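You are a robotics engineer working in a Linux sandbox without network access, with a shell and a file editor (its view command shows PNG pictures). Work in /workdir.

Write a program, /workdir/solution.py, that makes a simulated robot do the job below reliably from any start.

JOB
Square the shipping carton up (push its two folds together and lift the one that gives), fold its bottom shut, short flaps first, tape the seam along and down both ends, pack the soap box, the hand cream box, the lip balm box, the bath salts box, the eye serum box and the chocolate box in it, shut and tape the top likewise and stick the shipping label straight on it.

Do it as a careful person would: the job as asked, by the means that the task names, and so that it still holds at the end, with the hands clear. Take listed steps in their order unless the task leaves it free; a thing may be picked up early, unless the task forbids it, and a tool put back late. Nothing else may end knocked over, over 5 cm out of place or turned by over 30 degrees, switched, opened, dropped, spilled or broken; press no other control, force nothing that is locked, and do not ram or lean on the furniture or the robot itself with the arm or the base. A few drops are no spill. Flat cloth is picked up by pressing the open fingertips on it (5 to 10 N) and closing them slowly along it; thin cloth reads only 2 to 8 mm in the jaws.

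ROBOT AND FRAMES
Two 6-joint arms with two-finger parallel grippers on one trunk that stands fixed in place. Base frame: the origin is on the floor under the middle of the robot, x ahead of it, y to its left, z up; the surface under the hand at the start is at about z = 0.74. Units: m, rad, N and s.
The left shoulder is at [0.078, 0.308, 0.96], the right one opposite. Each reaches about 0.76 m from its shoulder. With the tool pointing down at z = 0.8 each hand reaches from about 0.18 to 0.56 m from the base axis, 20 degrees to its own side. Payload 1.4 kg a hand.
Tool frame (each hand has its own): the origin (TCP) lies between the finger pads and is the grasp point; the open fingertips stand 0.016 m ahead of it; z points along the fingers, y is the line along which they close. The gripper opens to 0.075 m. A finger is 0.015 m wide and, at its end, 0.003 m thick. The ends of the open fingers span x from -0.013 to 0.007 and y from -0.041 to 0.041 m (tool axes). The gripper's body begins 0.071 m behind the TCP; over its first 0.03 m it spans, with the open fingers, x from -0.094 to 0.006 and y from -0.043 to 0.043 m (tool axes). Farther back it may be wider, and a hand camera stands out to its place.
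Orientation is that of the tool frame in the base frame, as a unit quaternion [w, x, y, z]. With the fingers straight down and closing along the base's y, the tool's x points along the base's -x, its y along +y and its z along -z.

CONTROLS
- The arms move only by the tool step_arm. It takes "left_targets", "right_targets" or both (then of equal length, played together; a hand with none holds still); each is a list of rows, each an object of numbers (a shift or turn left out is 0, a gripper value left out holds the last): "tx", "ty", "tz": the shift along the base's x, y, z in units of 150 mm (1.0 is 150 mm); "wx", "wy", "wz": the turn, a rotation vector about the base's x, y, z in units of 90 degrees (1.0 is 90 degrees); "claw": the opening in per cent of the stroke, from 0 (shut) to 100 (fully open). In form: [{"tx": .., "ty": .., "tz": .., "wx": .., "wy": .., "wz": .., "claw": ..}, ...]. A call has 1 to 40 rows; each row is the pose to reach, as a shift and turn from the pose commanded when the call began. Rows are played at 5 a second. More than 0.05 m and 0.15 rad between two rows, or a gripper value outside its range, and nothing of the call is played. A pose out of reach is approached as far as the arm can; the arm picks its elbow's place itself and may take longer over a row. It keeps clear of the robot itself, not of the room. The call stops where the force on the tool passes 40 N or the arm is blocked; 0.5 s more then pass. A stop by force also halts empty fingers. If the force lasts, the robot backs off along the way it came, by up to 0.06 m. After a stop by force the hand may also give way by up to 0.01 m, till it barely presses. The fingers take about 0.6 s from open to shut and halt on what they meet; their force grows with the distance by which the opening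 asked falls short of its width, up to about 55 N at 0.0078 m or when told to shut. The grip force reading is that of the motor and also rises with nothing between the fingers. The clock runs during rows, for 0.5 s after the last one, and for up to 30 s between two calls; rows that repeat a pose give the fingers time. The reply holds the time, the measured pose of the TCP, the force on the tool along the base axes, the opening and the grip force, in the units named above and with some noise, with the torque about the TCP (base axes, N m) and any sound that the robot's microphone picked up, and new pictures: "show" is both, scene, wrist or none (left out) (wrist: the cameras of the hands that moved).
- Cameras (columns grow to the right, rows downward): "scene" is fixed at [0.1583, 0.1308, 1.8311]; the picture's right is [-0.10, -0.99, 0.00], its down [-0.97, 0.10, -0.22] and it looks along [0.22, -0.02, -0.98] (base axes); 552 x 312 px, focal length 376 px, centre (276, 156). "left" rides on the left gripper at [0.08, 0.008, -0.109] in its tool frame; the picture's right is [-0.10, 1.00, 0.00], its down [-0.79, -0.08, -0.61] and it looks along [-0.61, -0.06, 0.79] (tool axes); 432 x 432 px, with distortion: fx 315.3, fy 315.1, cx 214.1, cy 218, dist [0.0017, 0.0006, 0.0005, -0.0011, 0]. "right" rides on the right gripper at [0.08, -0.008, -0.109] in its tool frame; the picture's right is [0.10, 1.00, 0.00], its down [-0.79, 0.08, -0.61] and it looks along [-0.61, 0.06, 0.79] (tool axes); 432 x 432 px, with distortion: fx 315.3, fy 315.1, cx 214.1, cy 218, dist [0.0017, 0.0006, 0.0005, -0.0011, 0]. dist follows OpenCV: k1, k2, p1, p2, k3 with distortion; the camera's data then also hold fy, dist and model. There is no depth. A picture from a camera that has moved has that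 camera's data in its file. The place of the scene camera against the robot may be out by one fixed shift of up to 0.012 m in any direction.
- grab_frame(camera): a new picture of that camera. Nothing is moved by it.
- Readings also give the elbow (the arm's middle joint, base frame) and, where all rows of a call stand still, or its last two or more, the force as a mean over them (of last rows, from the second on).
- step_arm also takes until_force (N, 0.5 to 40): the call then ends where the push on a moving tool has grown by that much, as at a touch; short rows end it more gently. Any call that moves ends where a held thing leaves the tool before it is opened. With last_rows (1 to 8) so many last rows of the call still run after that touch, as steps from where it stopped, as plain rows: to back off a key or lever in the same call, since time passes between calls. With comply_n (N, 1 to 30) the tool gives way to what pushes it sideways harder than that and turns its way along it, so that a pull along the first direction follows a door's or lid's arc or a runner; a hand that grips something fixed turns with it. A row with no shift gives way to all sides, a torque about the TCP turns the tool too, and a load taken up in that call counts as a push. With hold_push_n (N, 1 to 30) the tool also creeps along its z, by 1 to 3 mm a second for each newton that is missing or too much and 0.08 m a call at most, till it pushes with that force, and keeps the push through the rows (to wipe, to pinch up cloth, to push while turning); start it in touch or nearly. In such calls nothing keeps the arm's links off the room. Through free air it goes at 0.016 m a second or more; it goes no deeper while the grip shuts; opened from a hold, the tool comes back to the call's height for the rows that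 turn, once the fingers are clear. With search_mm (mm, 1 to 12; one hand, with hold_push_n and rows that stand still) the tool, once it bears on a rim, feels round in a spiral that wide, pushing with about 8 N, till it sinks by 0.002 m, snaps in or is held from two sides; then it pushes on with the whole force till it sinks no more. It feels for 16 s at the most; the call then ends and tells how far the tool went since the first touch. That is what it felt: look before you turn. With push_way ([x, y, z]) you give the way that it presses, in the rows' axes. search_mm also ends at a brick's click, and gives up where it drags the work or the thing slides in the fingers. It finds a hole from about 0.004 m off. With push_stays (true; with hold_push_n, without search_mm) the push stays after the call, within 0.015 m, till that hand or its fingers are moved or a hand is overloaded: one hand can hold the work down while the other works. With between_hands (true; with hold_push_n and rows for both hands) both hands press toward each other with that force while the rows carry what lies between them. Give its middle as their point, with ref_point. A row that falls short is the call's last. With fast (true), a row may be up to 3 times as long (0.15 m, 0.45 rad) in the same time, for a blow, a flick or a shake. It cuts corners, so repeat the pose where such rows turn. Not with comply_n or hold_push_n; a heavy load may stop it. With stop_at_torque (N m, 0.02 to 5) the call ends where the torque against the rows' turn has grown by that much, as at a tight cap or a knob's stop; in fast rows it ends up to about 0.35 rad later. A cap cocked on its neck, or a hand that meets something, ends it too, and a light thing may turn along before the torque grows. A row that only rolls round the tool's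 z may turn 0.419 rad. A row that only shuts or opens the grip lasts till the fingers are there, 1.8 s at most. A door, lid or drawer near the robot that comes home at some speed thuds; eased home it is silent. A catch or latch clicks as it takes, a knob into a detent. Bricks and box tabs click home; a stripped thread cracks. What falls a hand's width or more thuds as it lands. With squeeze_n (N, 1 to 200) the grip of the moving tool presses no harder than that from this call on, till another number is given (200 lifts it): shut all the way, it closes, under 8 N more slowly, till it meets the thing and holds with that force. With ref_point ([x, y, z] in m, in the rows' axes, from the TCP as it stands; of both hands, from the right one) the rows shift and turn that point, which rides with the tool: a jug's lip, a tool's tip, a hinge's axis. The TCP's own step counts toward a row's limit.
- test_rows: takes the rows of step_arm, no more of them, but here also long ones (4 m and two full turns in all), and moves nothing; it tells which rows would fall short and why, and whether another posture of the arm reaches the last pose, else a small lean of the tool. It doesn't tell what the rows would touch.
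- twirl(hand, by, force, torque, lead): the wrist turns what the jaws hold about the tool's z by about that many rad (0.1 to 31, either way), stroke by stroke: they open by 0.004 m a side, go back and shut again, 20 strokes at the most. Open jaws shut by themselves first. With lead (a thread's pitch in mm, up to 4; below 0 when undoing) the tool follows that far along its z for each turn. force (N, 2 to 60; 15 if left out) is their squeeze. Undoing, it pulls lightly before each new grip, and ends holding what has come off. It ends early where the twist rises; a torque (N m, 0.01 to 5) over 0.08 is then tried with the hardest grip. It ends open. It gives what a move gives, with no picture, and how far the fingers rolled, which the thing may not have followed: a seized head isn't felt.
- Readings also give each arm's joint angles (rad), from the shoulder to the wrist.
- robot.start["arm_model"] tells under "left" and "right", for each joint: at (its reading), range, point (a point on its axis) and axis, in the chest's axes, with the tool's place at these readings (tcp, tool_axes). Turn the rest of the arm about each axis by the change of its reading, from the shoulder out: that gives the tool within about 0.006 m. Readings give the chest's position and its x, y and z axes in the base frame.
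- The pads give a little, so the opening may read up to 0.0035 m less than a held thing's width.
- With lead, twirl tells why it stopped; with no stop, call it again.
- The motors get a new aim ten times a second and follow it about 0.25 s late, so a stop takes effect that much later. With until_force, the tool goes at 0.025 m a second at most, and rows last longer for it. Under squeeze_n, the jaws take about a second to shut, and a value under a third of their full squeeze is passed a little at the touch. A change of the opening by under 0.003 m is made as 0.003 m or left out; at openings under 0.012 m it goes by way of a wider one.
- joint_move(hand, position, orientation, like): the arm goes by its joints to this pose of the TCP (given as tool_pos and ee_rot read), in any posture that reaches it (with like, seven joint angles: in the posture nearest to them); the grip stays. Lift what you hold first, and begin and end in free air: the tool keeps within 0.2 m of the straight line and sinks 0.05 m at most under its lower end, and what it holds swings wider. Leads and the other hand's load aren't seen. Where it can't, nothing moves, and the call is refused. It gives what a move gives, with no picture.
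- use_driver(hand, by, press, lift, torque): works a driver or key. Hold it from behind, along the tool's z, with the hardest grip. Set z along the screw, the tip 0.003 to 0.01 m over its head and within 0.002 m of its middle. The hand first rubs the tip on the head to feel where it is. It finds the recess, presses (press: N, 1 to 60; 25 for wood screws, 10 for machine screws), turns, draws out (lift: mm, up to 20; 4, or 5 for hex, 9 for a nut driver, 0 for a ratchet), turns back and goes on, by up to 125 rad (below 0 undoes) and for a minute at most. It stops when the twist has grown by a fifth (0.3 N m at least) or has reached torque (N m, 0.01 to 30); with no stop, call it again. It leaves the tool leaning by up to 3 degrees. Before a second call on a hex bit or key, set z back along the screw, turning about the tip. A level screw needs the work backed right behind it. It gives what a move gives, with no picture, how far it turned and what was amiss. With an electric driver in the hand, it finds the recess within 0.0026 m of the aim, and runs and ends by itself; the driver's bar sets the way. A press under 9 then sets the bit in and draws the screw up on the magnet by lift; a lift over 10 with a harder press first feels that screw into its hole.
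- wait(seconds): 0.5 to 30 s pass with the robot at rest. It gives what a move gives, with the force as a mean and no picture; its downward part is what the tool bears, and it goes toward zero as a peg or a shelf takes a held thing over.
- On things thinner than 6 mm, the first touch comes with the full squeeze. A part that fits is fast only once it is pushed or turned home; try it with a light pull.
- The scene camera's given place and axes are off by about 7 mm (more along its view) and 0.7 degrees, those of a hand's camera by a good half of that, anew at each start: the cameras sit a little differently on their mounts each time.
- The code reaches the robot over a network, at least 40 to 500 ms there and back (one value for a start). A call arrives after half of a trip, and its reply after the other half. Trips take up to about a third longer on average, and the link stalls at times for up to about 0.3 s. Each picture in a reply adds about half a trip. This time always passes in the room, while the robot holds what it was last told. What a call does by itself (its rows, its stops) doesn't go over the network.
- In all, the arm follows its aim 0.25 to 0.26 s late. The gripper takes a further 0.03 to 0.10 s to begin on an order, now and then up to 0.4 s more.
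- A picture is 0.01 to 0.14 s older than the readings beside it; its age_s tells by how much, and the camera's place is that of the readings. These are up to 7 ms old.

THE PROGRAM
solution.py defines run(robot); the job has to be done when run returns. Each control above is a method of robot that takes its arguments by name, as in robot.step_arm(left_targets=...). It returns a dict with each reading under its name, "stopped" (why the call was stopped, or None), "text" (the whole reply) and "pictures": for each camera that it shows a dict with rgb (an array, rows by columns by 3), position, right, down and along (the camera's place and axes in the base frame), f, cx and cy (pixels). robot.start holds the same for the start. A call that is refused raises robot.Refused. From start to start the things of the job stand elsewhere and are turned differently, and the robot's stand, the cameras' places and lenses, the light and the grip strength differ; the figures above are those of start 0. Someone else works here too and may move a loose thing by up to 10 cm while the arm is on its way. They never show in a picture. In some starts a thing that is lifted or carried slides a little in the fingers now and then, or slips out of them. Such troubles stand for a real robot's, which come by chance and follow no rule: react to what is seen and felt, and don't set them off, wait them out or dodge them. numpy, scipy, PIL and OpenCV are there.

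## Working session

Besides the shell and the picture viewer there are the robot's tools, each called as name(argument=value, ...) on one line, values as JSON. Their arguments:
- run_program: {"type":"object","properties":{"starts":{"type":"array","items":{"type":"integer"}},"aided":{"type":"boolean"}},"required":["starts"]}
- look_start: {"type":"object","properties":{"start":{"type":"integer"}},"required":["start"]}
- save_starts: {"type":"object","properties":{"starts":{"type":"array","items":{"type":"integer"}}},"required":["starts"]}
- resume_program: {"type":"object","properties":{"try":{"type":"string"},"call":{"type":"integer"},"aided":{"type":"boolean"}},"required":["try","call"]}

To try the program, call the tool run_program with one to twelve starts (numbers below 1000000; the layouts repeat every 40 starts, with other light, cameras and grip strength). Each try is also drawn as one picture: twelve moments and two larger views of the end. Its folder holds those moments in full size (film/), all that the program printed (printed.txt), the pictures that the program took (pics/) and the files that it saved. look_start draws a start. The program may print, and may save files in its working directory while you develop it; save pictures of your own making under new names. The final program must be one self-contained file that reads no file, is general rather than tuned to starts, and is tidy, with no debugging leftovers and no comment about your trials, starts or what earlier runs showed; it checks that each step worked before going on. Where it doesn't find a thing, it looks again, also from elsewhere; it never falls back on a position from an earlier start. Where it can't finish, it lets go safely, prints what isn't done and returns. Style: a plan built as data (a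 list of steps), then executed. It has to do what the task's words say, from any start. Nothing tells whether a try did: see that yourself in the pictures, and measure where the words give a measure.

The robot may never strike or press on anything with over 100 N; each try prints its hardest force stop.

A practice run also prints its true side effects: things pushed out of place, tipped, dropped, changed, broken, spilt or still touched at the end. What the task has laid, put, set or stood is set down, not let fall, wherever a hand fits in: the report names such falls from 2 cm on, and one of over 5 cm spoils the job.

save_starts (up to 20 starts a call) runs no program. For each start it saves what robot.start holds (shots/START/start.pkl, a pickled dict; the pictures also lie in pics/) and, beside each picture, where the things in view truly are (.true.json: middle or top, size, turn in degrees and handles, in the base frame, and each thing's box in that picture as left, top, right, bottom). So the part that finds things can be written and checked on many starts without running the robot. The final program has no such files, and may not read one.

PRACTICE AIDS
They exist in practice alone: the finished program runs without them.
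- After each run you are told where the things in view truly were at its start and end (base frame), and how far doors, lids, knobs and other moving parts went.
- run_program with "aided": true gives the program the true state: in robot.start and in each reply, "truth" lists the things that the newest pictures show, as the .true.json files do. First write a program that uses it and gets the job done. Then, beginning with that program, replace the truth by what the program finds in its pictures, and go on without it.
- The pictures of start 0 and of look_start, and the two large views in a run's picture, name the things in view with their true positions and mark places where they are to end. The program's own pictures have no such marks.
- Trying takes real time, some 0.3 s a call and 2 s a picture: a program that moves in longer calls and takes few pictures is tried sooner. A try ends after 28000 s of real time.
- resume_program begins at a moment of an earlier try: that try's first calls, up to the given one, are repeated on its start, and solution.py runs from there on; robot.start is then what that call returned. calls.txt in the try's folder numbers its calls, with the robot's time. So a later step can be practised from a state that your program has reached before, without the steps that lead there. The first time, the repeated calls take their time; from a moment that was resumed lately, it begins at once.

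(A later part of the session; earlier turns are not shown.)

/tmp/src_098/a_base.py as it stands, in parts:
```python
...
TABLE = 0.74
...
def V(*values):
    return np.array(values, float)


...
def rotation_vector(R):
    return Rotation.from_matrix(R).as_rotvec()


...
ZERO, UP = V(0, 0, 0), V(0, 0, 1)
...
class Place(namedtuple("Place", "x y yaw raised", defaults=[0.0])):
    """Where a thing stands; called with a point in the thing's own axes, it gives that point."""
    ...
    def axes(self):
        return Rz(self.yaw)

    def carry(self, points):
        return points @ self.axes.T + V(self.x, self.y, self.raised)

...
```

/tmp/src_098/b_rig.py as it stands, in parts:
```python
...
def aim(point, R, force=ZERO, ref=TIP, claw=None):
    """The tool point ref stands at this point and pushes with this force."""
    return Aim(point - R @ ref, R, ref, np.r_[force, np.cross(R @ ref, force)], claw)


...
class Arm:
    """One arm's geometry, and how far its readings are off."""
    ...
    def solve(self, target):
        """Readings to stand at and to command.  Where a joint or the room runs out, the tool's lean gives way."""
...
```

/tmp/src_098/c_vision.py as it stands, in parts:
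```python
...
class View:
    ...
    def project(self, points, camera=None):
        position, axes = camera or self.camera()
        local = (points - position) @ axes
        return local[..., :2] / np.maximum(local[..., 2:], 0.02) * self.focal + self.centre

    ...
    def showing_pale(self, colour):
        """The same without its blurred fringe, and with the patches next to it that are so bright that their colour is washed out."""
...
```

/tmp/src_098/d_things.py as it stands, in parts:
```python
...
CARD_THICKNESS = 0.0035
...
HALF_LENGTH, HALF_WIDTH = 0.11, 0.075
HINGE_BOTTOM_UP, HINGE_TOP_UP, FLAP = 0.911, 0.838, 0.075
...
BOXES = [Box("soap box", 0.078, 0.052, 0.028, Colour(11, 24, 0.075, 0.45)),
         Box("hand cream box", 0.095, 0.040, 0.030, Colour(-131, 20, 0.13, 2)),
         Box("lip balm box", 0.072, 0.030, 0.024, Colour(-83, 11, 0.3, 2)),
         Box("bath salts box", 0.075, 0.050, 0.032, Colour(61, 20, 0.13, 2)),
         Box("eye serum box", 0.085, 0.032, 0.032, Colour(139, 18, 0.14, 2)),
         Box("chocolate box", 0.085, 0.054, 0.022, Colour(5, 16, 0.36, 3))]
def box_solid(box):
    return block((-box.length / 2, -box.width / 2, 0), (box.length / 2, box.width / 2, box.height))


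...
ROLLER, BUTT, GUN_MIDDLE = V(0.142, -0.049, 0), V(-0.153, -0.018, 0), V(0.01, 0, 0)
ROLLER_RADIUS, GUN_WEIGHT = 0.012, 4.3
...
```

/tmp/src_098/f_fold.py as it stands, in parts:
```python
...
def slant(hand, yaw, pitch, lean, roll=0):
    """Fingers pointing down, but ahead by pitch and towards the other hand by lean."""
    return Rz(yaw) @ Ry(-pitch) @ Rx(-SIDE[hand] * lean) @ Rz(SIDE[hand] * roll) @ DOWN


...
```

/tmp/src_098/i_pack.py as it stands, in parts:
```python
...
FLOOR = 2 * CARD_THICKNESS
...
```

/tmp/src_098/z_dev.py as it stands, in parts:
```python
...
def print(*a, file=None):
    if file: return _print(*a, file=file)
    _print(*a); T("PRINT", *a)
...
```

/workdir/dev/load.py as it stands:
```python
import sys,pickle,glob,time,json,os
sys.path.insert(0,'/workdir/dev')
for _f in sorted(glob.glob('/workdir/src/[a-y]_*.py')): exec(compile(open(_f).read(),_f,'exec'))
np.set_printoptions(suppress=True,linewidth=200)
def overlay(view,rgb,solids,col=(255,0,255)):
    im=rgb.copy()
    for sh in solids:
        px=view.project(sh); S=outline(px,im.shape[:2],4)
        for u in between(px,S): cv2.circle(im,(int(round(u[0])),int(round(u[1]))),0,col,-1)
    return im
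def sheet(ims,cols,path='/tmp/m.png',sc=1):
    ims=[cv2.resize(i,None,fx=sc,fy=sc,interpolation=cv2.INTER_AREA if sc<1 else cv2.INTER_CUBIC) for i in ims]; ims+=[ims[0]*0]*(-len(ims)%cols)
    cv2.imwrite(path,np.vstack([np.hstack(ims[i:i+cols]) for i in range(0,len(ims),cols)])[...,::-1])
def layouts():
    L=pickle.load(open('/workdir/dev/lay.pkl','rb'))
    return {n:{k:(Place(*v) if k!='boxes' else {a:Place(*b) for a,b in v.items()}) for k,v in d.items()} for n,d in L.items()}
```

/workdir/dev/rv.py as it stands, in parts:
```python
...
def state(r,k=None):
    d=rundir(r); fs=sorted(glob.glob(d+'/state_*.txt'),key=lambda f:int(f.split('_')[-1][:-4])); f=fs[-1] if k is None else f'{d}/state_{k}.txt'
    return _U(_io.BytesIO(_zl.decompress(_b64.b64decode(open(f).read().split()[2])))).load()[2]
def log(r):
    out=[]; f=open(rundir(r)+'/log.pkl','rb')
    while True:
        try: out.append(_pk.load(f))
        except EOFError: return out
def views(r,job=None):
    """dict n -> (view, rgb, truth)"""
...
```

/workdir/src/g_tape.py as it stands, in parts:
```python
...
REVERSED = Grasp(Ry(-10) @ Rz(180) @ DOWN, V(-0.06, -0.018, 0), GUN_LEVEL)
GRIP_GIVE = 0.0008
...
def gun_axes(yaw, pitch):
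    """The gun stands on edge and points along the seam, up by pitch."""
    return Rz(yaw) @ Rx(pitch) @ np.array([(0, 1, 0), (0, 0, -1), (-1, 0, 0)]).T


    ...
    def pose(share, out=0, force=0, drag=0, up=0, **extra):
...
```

```bash
cd /workdir; cat > /tmp/a.py <<'E'
exec(open('/workdir/dev/load.py').read())
R_=Arm('right'); L_=Arm('left')
def give(arm,t):
    q=arm.solve(t)[0]; p,R=arm.pose(q); return np.degrees(np.linalg.norm(rotation_vector(R@t.R.T))), np.linalg.norm(p+R@t.ref-t.point)*1000
for hinge in (HINGE_BOTTOM_UP,HINGE_TOP_UP):
  for y in (0.035,0.095):
    print('hinge',hinge,'y',y,'   yaw:',list(range(-5,31,5)))
    for x in np.arange(0.38,0.461,0.01):
        row=[]
        for yaw in range(-5,31,5):
            place=Place(x,y,yaw); top=hinge+CARD_THICKNESS; wall=-HALF_LENGTH-CARD_THICKNESS-ROLLER_RADIUS
            def roller(y,z,pitch,along=0,down=0): return REVERSED.aim(place(0,y+along*GRIP_GIVE,top+z),gun_axes(place.yaw,pitch),ROLLER,place.axes@V(0,along,-down))
            w=max(give(R_,t)[0] for t in (roller(wall,-0.055,-40,7),roller(wall,-0.008,-40,7)))
            t_=max(give(R_,t)[0] for t in (roller(-0.088,0.012,-104,1,10.5),roller(0.085,0.012,-102,2,10.5),roller(0.139,-0.008,-75)))
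            l=give(L_,aim(place(0,0.05,top),slant('left',yaw,0,35,-90),place.axes@V(0,-4,-24)))[0]
            row.append(f'{w:2.0f}/{t_:2.0f}/{l:2.0f}')
        print(f'  x {x:.2f}',' '.join(row))
E
python3 /tmp/a.py
```

```text
hinge 0.911 y 0.035    yaw: [-5, 0, 5, 10, 15, 20, 25, 30]
  x 0.38  2/ 0/ 0  0/ 0/ 0  0/ 0/ 0  0/ 0/ 0  0/ 0/ 0  0/ 0/ 0  0/ 0/ 0  0/ 0/ 0
  x 0.39  1/ 0/ 0  0/ 0/ 0  0/ 0/ 0  0/ 0/ 0  0/ 0/ 0  0/ 0/ 0  0/ 0/ 0  0/ 0/ 0
  x 0.40  0/ 0/ 0  0/ 0/ 0  0/ 0/ 0  0/ 0/ 0  0/ 0/ 0  0/ 0/ 0  0/ 0/ 0  0/ 0/ 0
  x 0.41  0/ 0/ 0  0/ 0/ 0  0/ 0/ 0  0/ 0/ 0  0/ 0/ 0  0/ 0/ 0  0/ 0/ 0  0/ 0/ 0
  x 0.42  0/ 0/ 0  0/ 0/ 0  0/ 0/ 0  0/ 0/ 0  0/ 0/ 0  0/ 0/ 0  0/ 0/ 0  0/ 0/ 0
  x 0.43  0/ 0/ 0  0/ 0/ 0  0/ 0/ 0  0/ 0/ 0  0/ 0/ 0  0/ 0/ 0  0/ 0/ 0  0/ 0/ 0
  x 0.44  0/ 0/ 0  0/ 0/ 0  0/ 0/ 0  0/ 0/ 0  0/ 0/ 0  0/ 0/ 0  0/ 0/ 0  0/ 0/ 0
  x 0.45  0/ 0/ 0  0/ 0/ 0  0/ 0/ 0  0/ 0/ 0  0/ 0/ 0  0/ 0/ 0  0/ 0/ 0  0/ 0/ 0
  x 0.46  0/ 1/ 0  0/ 0/ 0  0/ 0/ 0  0/ 0/ 0  0/ 0/ 0  0/ 0/ 0  0/ 0/ 0  0/ 0/ 0
hinge 0.911 y 0.095    yaw: [-5, 0, 5, 10, 15, 20, 25, 30]
  x 0.38  1/ 5/ 0  0/ 3/ 0  0/ 0/ 0  0/ 0/ 0  0/ 0/ 0  0/ 0/ 0  0/ 0/ 0  0/ 0/ 0
  x 0.39  0/ 5/ 0  0/ 3/ 0  0/ 0/ 0  0/ 0/ 0  0/ 0/ 0  0/ 0/ 0  0/ 0/ 0  0/ 0/ 0
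  x 0.40  0/ 6/ 0  0/ 3/ 0  0/ 0/ 0  0/ 0/ 0  0/ 0/ 0  0/ 0/ 0  0/ 0/ 0  0/ 0/ 0
  x 0.41  0/ 6/ 0  0/ 3/ 0  0/ 1/ 0  0/ 0/ 0  0/ 0/ 0  0/ 0/ 0  0/ 0/ 0  0/ 0/ 0
  x 0.42  0/ 6/ 0  0/ 3/ 0  0/ 1/ 0  0/ 0/ 0  0/ 0/ 0  0/ 0/ 0  0/ 0/ 0  0/ 0/ 0
  x 0.43  0/ 6/ 0  0/ 4/ 0  0/ 1/ 0  0/ 0/ 0  0/ 0/ 0  0/ 0/ 0  0/ 0/ 0  0/ 0/ 0
  x 0.44  0/ 7/ 0  0/ 4/ 0  0/ 2/ 0  0/ 0/ 0  0/ 0/ 0  0/ 0/ 0  0/ 0/ 0  0/ 0/ 0
  x 0.45  0/ 7/ 0  0/ 5/ 0  0/ 2/ 0  0/ 0/ 0  0/ 0/ 0  0/ 0/ 0  0/ 0/ 0  0/ 0/ 0
  x 0.46  0/ 8/ 0  0/ 5/ 0  0/ 3/ 0  0/ 0/ 0  0/ 0/ 0  0/ 0/ 0  0/ 0/ 0  0/ 0/ 0
hinge 0.838 y 0.035    yaw: [-5, 0, 5, 10, 15, 20, 25, 30]
  x 0.38  9/ 0/ 0  5/ 0/ 0  3/ 0/ 0  2/ 0/ 0  0/ 0/ 0  0/ 0/ 0  0/ 0/ 0  0/ 0/ 0
  x 0.39  7/ 0/ 0  4/ 0/ 0  3/ 0/ 0  1/ 0/ 0  0/ 0/ 0  0/ 0/ 0  0/ 0/ 0  0/ 0/ 0
  x 0.40  6/ 0/ 0  4/ 0/ 0  3/ 0/ 0  1/ 0/ 0  0/ 0/ 0  0/ 0/ 0  0/ 0/ 0  0/ 0/ 0
  x 0.41  5/ 0/ 0  4/ 0/ 0  2/ 0/ 0  0/ 0/ 0  0/ 0/ 0  0/ 0/ 0  0/ 0/ 0  0/ 0/ 0
  x 0.42  5/ 0/ 0  4/ 0/ 0  2/ 0/ 0  0/ 0/ 0  0/ 0/ 0  0/ 0/ 0  0/ 0/ 0  0/ 0/ 0
  x 0.43  5/ 0/ 0  3/ 0/ 0  1/ 0/ 0  0/ 0/ 0  0/ 0/ 0  0/ 0/ 0  0/ 0/ 0  0/ 0/ 0
  x 0.44  4/ 0/ 0  3/ 0/ 0  1/ 0/ 0  0/ 0/ 0  0/ 0/ 0  0/ 0/ 0  0/ 0/ 0  0/ 0/ 0
  x 0.45  4/ 0/ 0  2/ 0/ 0  1/ 0/ 0  0/ 0/ 0  0/ 0/ 0  0/ 0/ 0  0/ 0/ 0  0/ 0/ 0
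  x 0.46  4/ 0/ 0  2/ 0/ 0  0/ 0/ 0  0/ 0/ 0  0/ 0/ 0  0/ 0/ 0  0/ 0/ 0  0/ 0/ 0
hinge 0.838 y 0.095    yaw: [-5, 0, 5, 10, 15, 20, 25, 30]
  x 0.38  8/ 1/ 0  5/ 0/ 0  4/ 0/ 0  3/ 0/ 0  1/ 0/ 0  0/ 0/ 0  0/ 0/ 0  0/ 0/ 0
  x 0.39  6/ 1/ 0  5/ 0/ 0  4/ 0/ 0  2/ 0/ 0  0/ 0/ 0  0/ 0/ 0  0/ 0/ 0  0/ 0/ 0
  x 0.40  5/ 1/ 0  5/ 0/ 0  3/ 0/ 0  2/ 0/ 0  0/ 0/ 0  0/ 0/ 0  0/ 0/ 0  0/ 0/ 0
  x 0.41  5/ 1/ 0  4/ 0/ 0  3/ 0/ 0  1/ 0/ 0  0/ 0/ 0  0/ 0/ 0  0/ 0/ 0  0/ 0/ 0
  x 0.42  5/ 2/ 0  4/ 0/ 0  3/ 0/ 0  1/ 0/ 0  0/ 0/ 0  0/ 0/ 0  0/ 0/ 0  0/ 0/ 0
  x 0.43  5/ 2/ 0  4/ 0/ 0  2/ 0/ 0  0/ 0/ 0  0/ 0/ 0  0/ 0/ 0  0/ 0/ 0  0/ 0/ 0
  x 0.44  5/ 2/ 0  3/ 0/ 0  2/ 0/ 0  0/ 0/ 0  0/ 0/ 0  0/ 0/ 0  0/ 0/ 0  0/ 0/ 0
  x 0.45  4/ 3/ 0  3/ 0/ 0  1/ 0/ 0  0/ 0/ 0  0/ 0/ 0  0/ 0/ 0  0/ 0/ 0  0/ 0/ 0
  x 0.46  4/ 3/ 0  3/ 0/ 0  1/ 0/ 0  0/ 0/ 0  0/ 0/ 0  0/ 0/ 0  0/ 0/ 0  0/ 0/ 0
```

```bash
cd /workdir; for s in 45 46 48 52 55 63; do echo "#### $s"; grep -E "^====|GRASP|PRINT" runs/098_start$s/trace.txt | awk '/GRASP right/{n++; if(n%4!=1 && $0!~/GUARD/) next} /^====/{printf "%s ", $2; next} {print}' | cut -c1-150; done
```

```text
#### 45
0 1 2 3 4 5 6 7     GRASP right [2.9 2.8 0.1] true [ 62. -15.   7.] seen [ 62. -18.   5.]
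    GRASP right [3.  2.5 0.2] true [ 62. -16.   7.] seen [ 63. -18.   5.]
PRINT set the carton right: the carton does not come to the spot
None 7     GRASP right [1.5 3.3 0.3] true [ 63. -15.   7.] seen [ 61. -18.   4.]
    GRASP right [1.4 2.3 0.5] true [ 62. -15.   7.] seen [ 61. -18.   6.]
PRINT set the carton right: the carton does not come to the spot
None 7     GRASP right [0.8 1.8 0.7] true [ 61. -15.   8.] seen [ 60. -18.   6.]
    GRASP right [2.2 1.1 0.6] true [ 61. -16.   8.] seen [ 62. -18.   7.]
PRINT set the carton right: the carton does not come to the spot
None 7 8 9     GRASP right [1.5 1.1 0.8] true [ 62. -16.   8.] seen [ 61. -18.   7.]
10 11 12 13 14     GRASP left [0.6 0.3 1.9] 
15     GRASP left [2.4 4.3 1.6] 
PRINT pack the hand cream box: that did not work
None 15 PRINT pack the hand cream box: the hand cream box does not lie flat
None 15 PRINT pack the hand cream box: the hand cream box does not lie flat
None 15 PRINT pack the hand cream box: the hand cream box does not lie flat
None PRINT FAILED pack the hand cream box
None 
#### 46
0 1 2 3 4 5 6 7 8     GRASP right [2.7 4.8 0. ] true [ 61. -16.   5.] seen [ 62. -18.   3.]
9     GRASP right [3.  5.1 0.7] true [ 60. -16.   5.] seen [ 62. -18.   3.]
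10 11 12 13 14     GRASP left [2.4 0.3 0.2] 
15     GRASP left [2.4 2.1 1.1] 
PRINT pack the hand cream box: that did not work
None 15 PRINT pack the hand cream box: the hand cream box does not lie flat
None 15 PRINT pack the hand cream box: the hand cream box does not lie flat
None 15 PRINT pack the hand cream box: the hand cream box does not lie flat
None PRINT FAILED pack the hand cream box
None 
#### 48
0 1 2 3 4 5 6 7     GRASP right [4.1 3.5 0.8] true [ 63. -15.   7.] seen [ 64. -18.   5.]
8 9     GRASP right [1.6 3.2 1.1] true [ 63. -15.   7.] seen [ 61. -18.   5.]
10 11 12 13 14     GRASP left [5.5 2.7 0.2] 
15     GRASP left [3.8 5.7 1.4] 
PRINT pack the hand cream box: that did not work
None 15 PRINT pack the hand cream box: the hand cream box does not lie flat
None 15 PRINT pack the hand cream box: the hand cream box does not lie flat
None 15 PRINT pack the hand cream box: the hand cream box does not lie flat
None PRINT FAILED pack the hand cream box
None 
#### 52
0 1 2 3 4 5 6 7     GRASP right [3.8 6.2 0.3] true [ 58. -17.   4.] seen [ 56. -18.   2.]
8 9     GRASP right [0.4 4.5 7.9] true [ 59. -17.  13.] seen [ 58. -18.  11.]
    GRASP right [1.  3.7 8.6] true [ 58. -17.  14.] seen [ 57. -18.  13.]
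10 11 12 13 14     GRASP left [3.1 1.1 3.4] 
15     GRASP left [6.5 3.3 0. ] 
    GRASP left [3.7 1.4 1.3] 
PRINT pack the hand cream box: that did not work
None 15 PRINT pack the hand cream box: the hand cream box does not lie flat
None 15 PRINT pack the hand cream box: the hand cream box does not lie flat
None 15 PRINT pack the hand cream box: the hand cream box does not lie flat
None PRINT FAILED pack the hand cream box
None 
#### 55
0 1 2     GRASP left [0.7 0.  6.1] 
    GRASP left [2.9 0.3 3.3] 
PRINT clear the spot to work at: the eye serum box is not between the fingers
None 2     GRASP left [2.5 0.4 3.6] 
3 4 5 6 7     GRASP right [1.6 6.6 1.8] true [ 59. -17.   6.] seen [ 61. -18.   3.]
8 9     GRASP right [9.5 4.4 7.9] true [ 66. -16.  16.] seen [ 67. -18.  11.]
    GRASP right [3.4 6.5 4.9] true [ 62. -17.  10.] seen [ 62. -18.   6.]
PRINT turn the carton round: the carton does not come to the spot
None 9     GRASP right [6.3 6.  4.6] true [ 63. -17.  10.] seen [ 65. -18.   6.]
PRINT turn the carton round: the move was stopped: stopped in row 1 (right hand): the held thing left the tool; the commanded pose is now the measured
None 9 PRINT turn the carton round: the tape gun is not to be seen
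None 9 PRINT turn the carton round: the tape gun is not to be seen
None PRINT FAILED turn the carton round
None 
#### 63
0 1 2     GRASP left [1.4 2.3 2.2] 
    GRASP left None 
    GRASP left [1.2 3.2 3. ] 
3 4 5 6 7     GRASP right [1.5 1.5 0.1] true [ 58. -14.   4.] seen [ 58. -18.   6.]
8 9     GRASP right [2.6 2.2 0.1] true [ 58. -16.   5.] seen [ 57. -18.   5.]
10 11 12 13 14     GRASP left [3.2 0.8 3.7] 
15     GRASP left [2.4 4.4 2.4] 
PRINT pack the hand cream box: that did not work
None 15 PRINT pack the hand cream box: the hand cream box does not lie flat
None 15 PRINT pack the hand cream box: the hand cream box does not lie flat
None 15 PRINT pack the hand cream box: the hand cream box does not lie flat
None PRINT FAILED pack the hand cream box
None 
```

```bash
cd /workdir; sed -E 's/ (soap|hand|lip|bath|eye|chocolate|label|feeder|in)\[[^]]*\]( y[-0-9.]* t[0-9]*)?//g; s/ [FLRB][btw][-0-9.]+//g; s/  */ /g' runs/098_start55/trace.txt | grep -v "^ fit" | awk '/^\[29[6-9]\]/,/^\[312\]/' | cut -c1-200; grep -n "GRASP right" runs/098_start55/trace.txt | cut -c1-100; ls runs/098_start55/ runs/098_start55/film
```

```text
[297] t=791 | l [0.267 0.153 1.106] e[0 1 0] r1 F[-0 1 -2] op75 | r [ 0.262 -0.087 1.099] e[-1 -2 -3] r1 F[-0 -3 -2] op75 
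[298] left t=791
[299] right t=791
==== 9 turn the carton round
[300] t=794 | l [0.18 0.228 1.065] e[ 2 -1 1] r0 F[ 1 -0 1] op75 
[301] t=800 | r [ 0.4 -0.27 0.968] e[ 1 -1 0] r0 F[-2 -1 -0] op75 
[302] right t=800 C[0.502, 0.049, 0.864] y93 t90 gun[0.476, -0.419, 0.767] y137.0 t176
[303] t=802 | r [ 0.353 -0.349 1.027] e[ 0 -1 -4] r1 F[-1 1 -1] op75 
[304] right t=802 gun[0.476, -0.419, 0.767] y137.0 t176
[305] t=803 | r [ 0.333 -0.392 1.038] e[ 0 1 -1] r1 F[-1 1 -2] op75 
[306] right t=803 gun[0.476, -0.419, 0.767] y137.0 t176
[307] t=805 | r [ 0.241 -0.391 1.008] e[ 0 -1 -0] r0 F[ 1 -1 0] op75 
[308] right t=805 gun[0.476, -0.419, 0.767] y137.0 t176
[309] t=808 | r [ 0.44 -0.346 1.046] e[ 1 -2 -0] r1 F[-5 0 -3] op75 
[310] right t=808 gun[0.476, -0.419, 0.767] y137.0 t176
[311] t=810 | r [ 0.316 -0.178 1.026] e[ 2 1 -3] r0 F[3 2 2] op75 
[312] right t=810 C[0.502, 0.049, 0.864] y93 t90
283:    GRASP right [1.6 6.6 1.8] true [ 59. -17.   6.] seen [ 61. -18.   3.]
297:    GRASP right [2.6 6.6 2. ] true [ 60. -18.   7.] seen [ 62. -18.   3.]
328:    GRASP right [9.2 4.8 2.6] true [ 67. -17.   8.] seen [ 68. -18.   5.]
341:    GRASP right [9.  4.8 5.3] true [ 66. -17.  12.] seen [ 68. -18.   8.]
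354:    GRASP right [9.5 4.4 7.9] true [ 66. -16.  16.] seen [ 67. -18.  11.]
367:    GRASP right [9.5 3.1 9.9] true [ 66. -16.  19.] seen [ 67. -18.  14.]
387:    GRASP right [3.1 7.6 1.7] true [ 62. -17.   6.] seen [ 62. -18.   2.]
400:    GRASP right [3.8 6.5 4.6] true [ 62. -17.   9.] seen [ 63. -18.   6.]
413:    GRASP right [3.4 6.5 4.9] true [ 62. -17.  10.] seen [ 62. -18.   6.]
426:    GRASP right [4.7 5.6 4.7] true [ 62. -16.  10.] seen [ 63. -18.   7.]
449:    GRASP right [4.6 7.5 4.2] true [ 63. -16.  10.] seen [ 63. -18.   4.]
462:    GRASP right [4.9 6.3 4.7] true [ 62. -17.  10.] seen [ 64. -18.   6.]
475:    GRASP right [6.3 6.  4.6] true [ 63. -17.  10.] seen [ 65. -18.   6.]
runs/098_start55/:
calls.txt
film
film.png
log.pkl
pics
printed.txt
solution.py
state_1.txt
state_2.txt
state_3.txt
state_4.txt
state_5.txt
state_6.txt
state_7.txt
state_8.txt
state_9.txt
trace.txt

runs/098_start55/film:
00_0s.png
01_35s.png
02_87s.png
03_111s.png
04_140s.png
05_205s.png
06_264s.png
07_372s.png
08_465s.png
09_584s.png
10_819s.png
11_899s.png
```

```bash
cd /workdir; sed -E 's/ (soap|hand|lip|bath|eye|chocolate|label|feeder|in)\[[^]]*\]( y[-0-9.]* t[0-9]*)?//g; s/ [FLRB][btw][-0-9.]+//g; s/  */ /g' runs/098_start55/trace.txt | grep -v "^ fit" | awk '/^\[28[3-9]\]/,/^\[297\]/' | cut -c1-220; sed -n '280,298p' runs/098_start55/calls.txt | cut -c1-160; for s in runs/09[3-8]_*; do grep -l "held thing left" $s/trace.txt; done
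```

```text
[283] left t=753 gun[0.473, -0.279, 1.091] y112.0 t89
[284] t=756 | l [0.358 0.184 1.078] e[-2 -0 -1] r1 F[-2 0 -3] op75 
[285] left t=756 C[0.502, 0.049, 0.864] y94 t90 gun[0.473, -0.28, 1.091] y112.0 t89
[286] t=760 | l [ 0.359 -0.08 1.193] e[ 0 -2 -0] r0 F[ 1 -1 0] op75 
[287] left t=760 gun[0.473, -0.28, 1.09] y112.0 t89
 GRASP right [6.3 6. 4.6] true [ 63. -17. 10.] seen [ 65. -18. 6.]
[288] t=768 | l [0.415 0.217 0.956] e[-0 -1 -0] r1 F[-2 -2 -0] op0 | r [ 0.436 -0.123 0.958] e[-0 -1 2] r1 F[-2 -2 -5] op22 
[289] t=773 | l [0.371 0.18 0.954] e[-2 -1 -2] r1 F[ 1 -1 -1] op0 | r [ 0.451 -0.11 0.954] e[ 0 -0 -2] r1 F[ 0 0 -6] op22 
[290] NOTE ['heard: thud']
[290] t=779 | r [ 0.484 -0.224 0.981] e[24 -1 31] r6 F[1 1 0] op13 
[291] NOTE ['stopped in row 1 (right hand): the held thing left the tool; the commanded pose is now the measured one']
[291] t=779 | l [0.365 0.192 0.966] e[ 98 40 -140] r168 F[ 0 -0 0] op75 stopped in row 1 (right hand): the held thing left the tool; the commanded pose is now the measured one
PRINT turn the carton round: the move was stopped: stopped in row 1 (right hand): the held thing left the tool; the commanded pose is now the measured one
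==== None withdraw
[293] t=783 | l [0.352 0.22 1.019] e[ 0 1 -2] r1 F[-0 0 -1] op75 | r [ 0.441 -0.276 1.194] e[2 1 1] r0 F[1 0 0] op12 
[294] t=786 | l [0.18 0.226 1.063] e[ 2 -3 -2] r0 F[ 1 -1 2] op75 | r [ 0.179 -0.226 1.066] e[-0 1 -0] r0 F[ 1 -1 1] op75 
[297] t=791 | l [0.267 0.153 1.106] e[0 1 0] r1 F[-0 1 -2] op75 | r [ 0.262 -0.087 1.099] e[-1 -2 -3] r1 F[-0 -3 -2] op75 
280 742.9 s step_arm
281 748.5 s step_arm
282 753.3 s step_arm
283 753.4 s grab_frame
284 756.1 s step_arm
285 756.1 s grab_frame
286 760.3 s step_arm
287 760.4 s grab_frame
288 768.2 s step_arm
289 773.0 s step_arm
290 778.6 s step_arm
291 779.4 s step_arm
292 781.0 s wait
293 782.6 s step_arm
294 786.1 s step_arm
295 787.0 s joint_move
296 787.7 s joint_move
297 790.7 s step_arm
298 790.8 s grab_frame
runs/093_start47/trace.txt
runs/093_start61/trace.txt
runs/097_start53/trace.txt
runs/097_start99/trace.txt
runs/098_start55/trace.txt
```

View /workdir/runs/098_start55/film/11_899s.png

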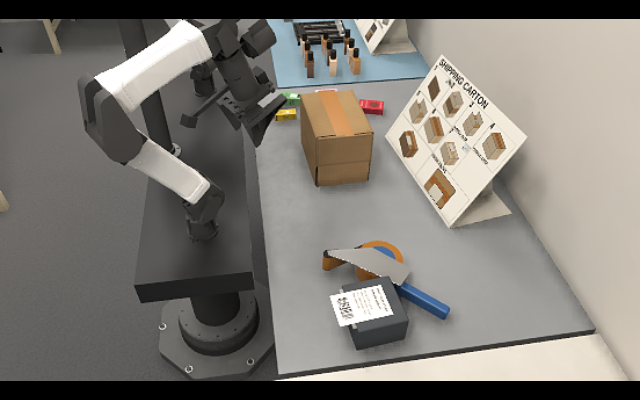

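```bash
cd /workdir; cat dev/gs.py; cat > /tmp/a.py <<'E'
exec(open('/workdir/dev/rv.py').read())
for run,a,b in (('98_55',283,293),('93_47',0,999)):
    job=state(run); rd={}; last=None
    for e in log(run):
        rd.update(e)
        t=next((t for t in e.get('truth') or [] if 'gun' in t['name'] and 'centre' in t),None)
        if t and a<=e['n']<=b and rd['right_opening']<0.03:
            p,R=job.rig.arms['right'].pose(np.delete(rd['right_joint angles'],2))
            c=((V(*t['centre'])-p)@R*1000).round(0)
            if last is None or np.abs(c-last).max()>1.5 or run=='98_55': print(run,e['n'],round(rd['t']),e['call'],c,t['centre'],t.get('tilt'),'grip',rd['right_grip_force'],'op',rd['right_opening'])
            last=c
E
python3 /tmp/a.py | head -50; python3 - <<'E'
exec(open('/workdir/dev/rv.py').read())
for r in ('98_41','98_45','98_46','98_48','98_52','98_55','98_57','98_63','97_53','97_99','93_47','93_61'):
    g=[e['right_grip_force'] for e in log(r) if 'right_grip_force' in e and 0.02<e['right_opening']<0.024]
    print(r,np.median(g) if g else None)
E
```

```text
"""gs.py RUN...: the gun's middle in the tool (x,z mm) along a run, by step"""
exec(open('/workdir/dev/rv.py').read())
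import re
for r in sys.argv[1:]:
    job=state(r); rd={}; steps={}; k=None
    for l in open(rundir(r)+'/trace.txt'):
        if l.startswith('===='): k=l.split()[1]
        m=re.match(r'\[(\d+)\]',l)
        if m: steps[int(m.group(1))]=k
    out=[]; last=None; lk=None
    for e in log(r):
        rd.update(e); t=next((t for t in e.get('truth') or [] if 'gun' in t['name'] and 'centre' in t),None)
        if t and 0.016<rd['right_opening']<0.028:
            p,R=job.rig.arms['right'].pose(np.delete(rd['right_joint angles'],2)); c=(V(*t['centre'])-p)@R*1000
            k=steps.get(e['n'],lk)
            if k!=lk: out.append(f'<{k}>'); lk=k
            if last is None or np.abs(c-last)[::2].max()>2.5: out.append(f"{e['n']}:{c[0]:.0f},{c[2]:.0f}"); last=c
    print(r,' '.join(out))
98_55 283 753 grab_frame [ 62. -16.  10.] [0.473, -0.279, 1.091] 89 grip 55.9 op 0.0218
98_55 284 756 step_arm [ 62. -16.  10.] [0.473, -0.279, 1.091] 89 grip 56.3 op 0.0218
98_55 285 756 grab_frame [ 62. -17.  10.] [0.473, -0.28, 1.091] 89 grip 56.3 op 0.0218
98_55 286 760 step_arm [ 63. -17.  10.] [0.473, -0.28, 1.09] 89 grip 55.8 op 0.0218
98_55 287 760 grab_frame [ 63. -17.  10.] [0.473, -0.28, 1.09] 89 grip 55.8 op 0.0218
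98_55 288 768 step_arm [ 60. -16.  15.] [0.444, -0.267, 1.004] 23 grip 56.0 op 0.0218
98_55 289 773 step_arm [ 58. -15.  14.] [0.465, -0.25, 1.005] 26 grip 55.6 op 0.0218
98_55 290 779 step_arm [317. -53.  46.] [0.483, -0.303, 0.862] 80 grip 0.1 op 0.0127
98_55 291 779 step_arm [ 412. -170.   28.] [0.476, -0.419, 0.767] 176 grip 43.3 op 0.0
98_55 292 781 wait [ 411. -170.   29.] [0.476, -0.419, 0.767] 176 grip 43.5 op 0.0
98_55 293 783 step_arm [ 412. -173.   66.] [0.476, -0.419, 0.767] 176 grip 0.0 op 0.012
93_47 53 98 step_arm [ 42. -87.  81.] [0.515, -0.273, 0.769] 0 grip 45.0 op 0.0
93_47 54 100 step_arm [  4. -77. -24.] [0.515, -0.273, 0.769] 0 grip 44.3 op 0.0
93_47 55 103 step_arm [  4. -89. -25.] [0.515, -0.273, 0.769] 0 grip 44.0 op 0.0
93_47 104 257 step_arm [-67.  19.   8.] [0.515, -0.273, 0.769] 0 grip 57.6 op 0.022
93_47 105 259 step_arm [-54.  15.  43.] [0.514, -0.275, 0.776] 7 grip 21.2 op 0.0223
93_47 106 262 step_arm [-44.  17.  56.] [0.389, -0.327, 0.822] 21 grip 57.7 op 0.0216
93_47 107 265 step_arm [-57.  16.  38.] [0.389, -0.34, 0.769] 0 grip 58.4 op 0.0216
93_47 115 281 step_arm [ 55. -17.   6.] [0.39, -0.34, 0.769] 0 grip 57.5 op 0.022
93_47 116 283 step_arm [ 55. -17.   8.] [0.388, -0.341, 0.807] 0 grip 58.2 op 0.022
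93_47 118 290 step_arm [ 60. -14.   4.] [0.465, -0.275, 1.089] 90 grip 58.1 op 0.022
98_41 52.0
98_45 57.0
98_46 55.1
98_48 58.0
98_52 51.0
98_55 56.0
98_57 56.0
98_63 53.0
97_53 58.0
97_99 53.9
93_47 57.8
93_61 57.0
```

```bash
cd /workdir; for s in 46 52; do awk '/^==== 15/{n++} n==1' runs/098_start$s/trace.txt | grep -A16 -E "^\[[0-9]+\] left" | tail -22 | sed -E 's/ (soap|lip|bath|eye|chocolate|label|feeder|gun)\[[^]]*\]( y[-0-9.]* t[0-9]*)?//g; s/ [FLRB][btw][-0-9.]+//g; s/  */ /g' | cut -c1-170; done
```

```text
[239] t=703 | l [0.428 0.034 0.749] e[-2 -0 4] r1 F[0 2 3] op40 
[240] t=704 | l [0.43 0.033 0.749] e[ 1 -1 4] r0 F[ 0 -1 -0] op47 
[241] t=707 | l [0.4 0.098 0.925] e[-1 1 -3] r1 F[ 0 -0 -0] op47 
[242] t=712 | l [0.379 0.094 1.018] e[-1 -1 -3] r1 F[-2 -0 -2] op75 
[243] left t=712 C[0.327, 0.07, 0.79] y96 t90 in[0.404, 0.078, 0.748] hand[0.447, 0.035, 0.762] y-173.0 t90
 fit [ 0.401 0.083 5.678 0.032 -61.116 -60.133 -2.811 3.541] share 0.93 n 153
 fit [ 0.454 0.036 -83.044] share 0.61 n 36
 fit [ 0.454 0.036 -83.056] share 0.61 n 36
 fit [ 0.443 0.044 97.015] share 0.43 n 27
 fit [ 0.443 0.044 -83.014] share 0.43 n 27
 fit [ 0.447 0.035 -82.72 ] share 0.86 n 50
 fit [ 0.448 0.035 -81.101] share 0.88 n 50
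 fit [ 0.429 0.037 -57.795] share 0.13 n 6
 fit [ 0.425 0.057 -57.056] share 0.29 n 13
PRINT pack the hand cream box: that did not work
==== None withdraw
[245] t=716 | l [0.38 0.101 1.057] e[-1 -1 -2] r6 F[ 1 -1 -0] op75 GIVE7 | r [ 0.232 -0.045 1.057] e[-1 1 -2] r0 F[-0 -1 -2] op75 
[246] t=720 | l [0.178 0.223 1.067] e[-0 -1 1] r0 F[-0 -0 1] op75 | r [ 0.183 -0.23 1.065] e[ 2 -0 0] r1 F[-1 0 0] op75 
[247] t=725 | l [0.257 0.197 1.038] e[-1 -1 3] r0 F[0 1 0] op75 | r [ 0.251 -0.038 1.027] e[1 1 0] r1 F[ 0 -0 -0] op75 
[248] left t=725 C[0.327, 0.07, 0.79] y96 t90 in[0.404, 0.078, 0.748] hand[0.447, 0.035, 0.762] y-173.0 t90
[249] right t=725 C[0.327, 0.07, 0.79] y96 t90 in[0.404, 0.078, 0.748] hand[0.447, 0.035, 0.762] y-173.0 t90
 fit [ 0.404 0.082 5.993 0.121 -61.268 -61.231 -2.229 2.467] share 0.98 n 249
[291] t=777 | l [0.427 0.045 0.792] e[-1 2 0] r0 F[0 0 0] op40 
[292] t=778 | l [0.426 0.043 0.759] e[-2 0 0] r1 F[ 0 -0 0] op40 
[293] t=779 | l [0.426 0.044 0.758] e[-4 1 -1] r1 F[-2 2 0] op40 
[294] t=780 | l [0.429 0.043 0.759] e[-3 1 -1] r0 F[-1 0 -0] op40 
[295] t=781 | l [0.431 0.041 0.745] e[-1 -0 1] r0 F[-0 0 -2] op40 
[296] t=783 | l [0.432 0.041 0.745] e[-1 -0 1] r0 F[ 0 0 -1] op46 
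[297] t=785 | l [0.399 0.112 0.926] e[-1 2 -5] r1 F[ 2 -1 -1] op46 
[298] t=790 | l [0.379 0.104 1.018] e[ 0 -1 -3] r0 F[ 0 0 -0] op74 
[299] left t=790 C[0.331, 0.078, 0.79] y99 t90 in[0.407, 0.089, 0.748] hand[0.448, 0.047, 0.762] y-170.0 t90
 fit [ 0.404 0.085 8.681 0.028 -61.888 -63.314 -3.423 1.936] share 0.90 n 150
 fit [ 0.45 0.048 -72.313] share 0.54 n 32
 fit [ 0.443 0.056 -79.306] share 0.43 n 27
 fit [ 0.446 0.051 -79.354] share 0.79 n 46
 fit [ 0.421 0.06 -78.796] share 0.29 n 13
PRINT pack the hand cream box: that did not work
==== None withdraw
[301] t=794 | l [0.379 0.112 1.055] e[ 1 0 -4] r6 F[ 2 -1 -0] op74 GIVE6 | r [ 0.231 -0.041 1.051] e[-1 0 -4] r0 F[-0 -1 -1] op75 
[302] t=798 | l [0.18 0.217 1.074] e[ 1 -0 2] r0 F[1 0 1] op74 | r [ 0.184 -0.228 1.064] e[ 1 -0 -1] r1 F[-1 1 -0] op75 
[303] t=802 | l [0.266 0.2 1.039] e[-0 2 0] r0 F[ 0 -1 1] op74 | r [ 0.253 -0.04 1.026] e[-0 -2 0] r1 F[ 0 -1 1] op75 
[304] left t=802 C[0.331, 0.078, 0.79] y99 t90 in[0.407, 0.089, 0.748] hand[0.448, 0.047, 0.762] y-170.0 t90
[305] right t=802 C[0.331, 0.078, 0.79] y99 t90 in[0.407, 0.089, 0.748] hand[0.448, 0.047, 0.762] y-170.0 t90
 fit [ 0.407 0.093 8.632 0.02 -65.17 -64.156 -1.901 2.031] share 1.00 n 250
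```

```bash
cd /workdir; cat > /tmp/a.py <<'E'
exec(open('/workdir/dev/rv.py').read())
ims=[]
for run,n in (('98_46',243),('98_52',299),('98_41',None),('98_63',None)):
    job=state(run); vs=views(run,job); box=BOXES[1]
    if n is None:
        n=min(k for k,v in vs.items() if any('hand cream' in t['name'] and abs(t.get('centre',[0,0,0])[2]-0.762)<0.002 and t['centre'][1]<0.15 for t in v.truth))
    v=vs[n]; t=next(t for t in v.truth if 'hand cream' in t['name'] and 'centre' in t)
    sol=Place(*t['centre'][:2],t['yaw']+90).carry(box_solid(box)[None]+(TABLE+FLOOR)*UP)
    c=v.project(sol[0]).mean(0).astype(int); sl=np.s_[max(c[1]-70,0):max(c[1]-70,0)+140,max(c[0]-70,0):max(c[0]-70,0)+140]
    m=np.nan_to_num(v.showing_pale(box.colour)); mm=np.uint8(np.dstack([m*255]*3))
    ims+=[overlay(v,v.rgb,[sol])[sl],overlay(v,mm,[sol])[sl]]
sheet(ims,4,sc=2.2)
E
python3 /tmp/a.py
```

```text
(no output)
```

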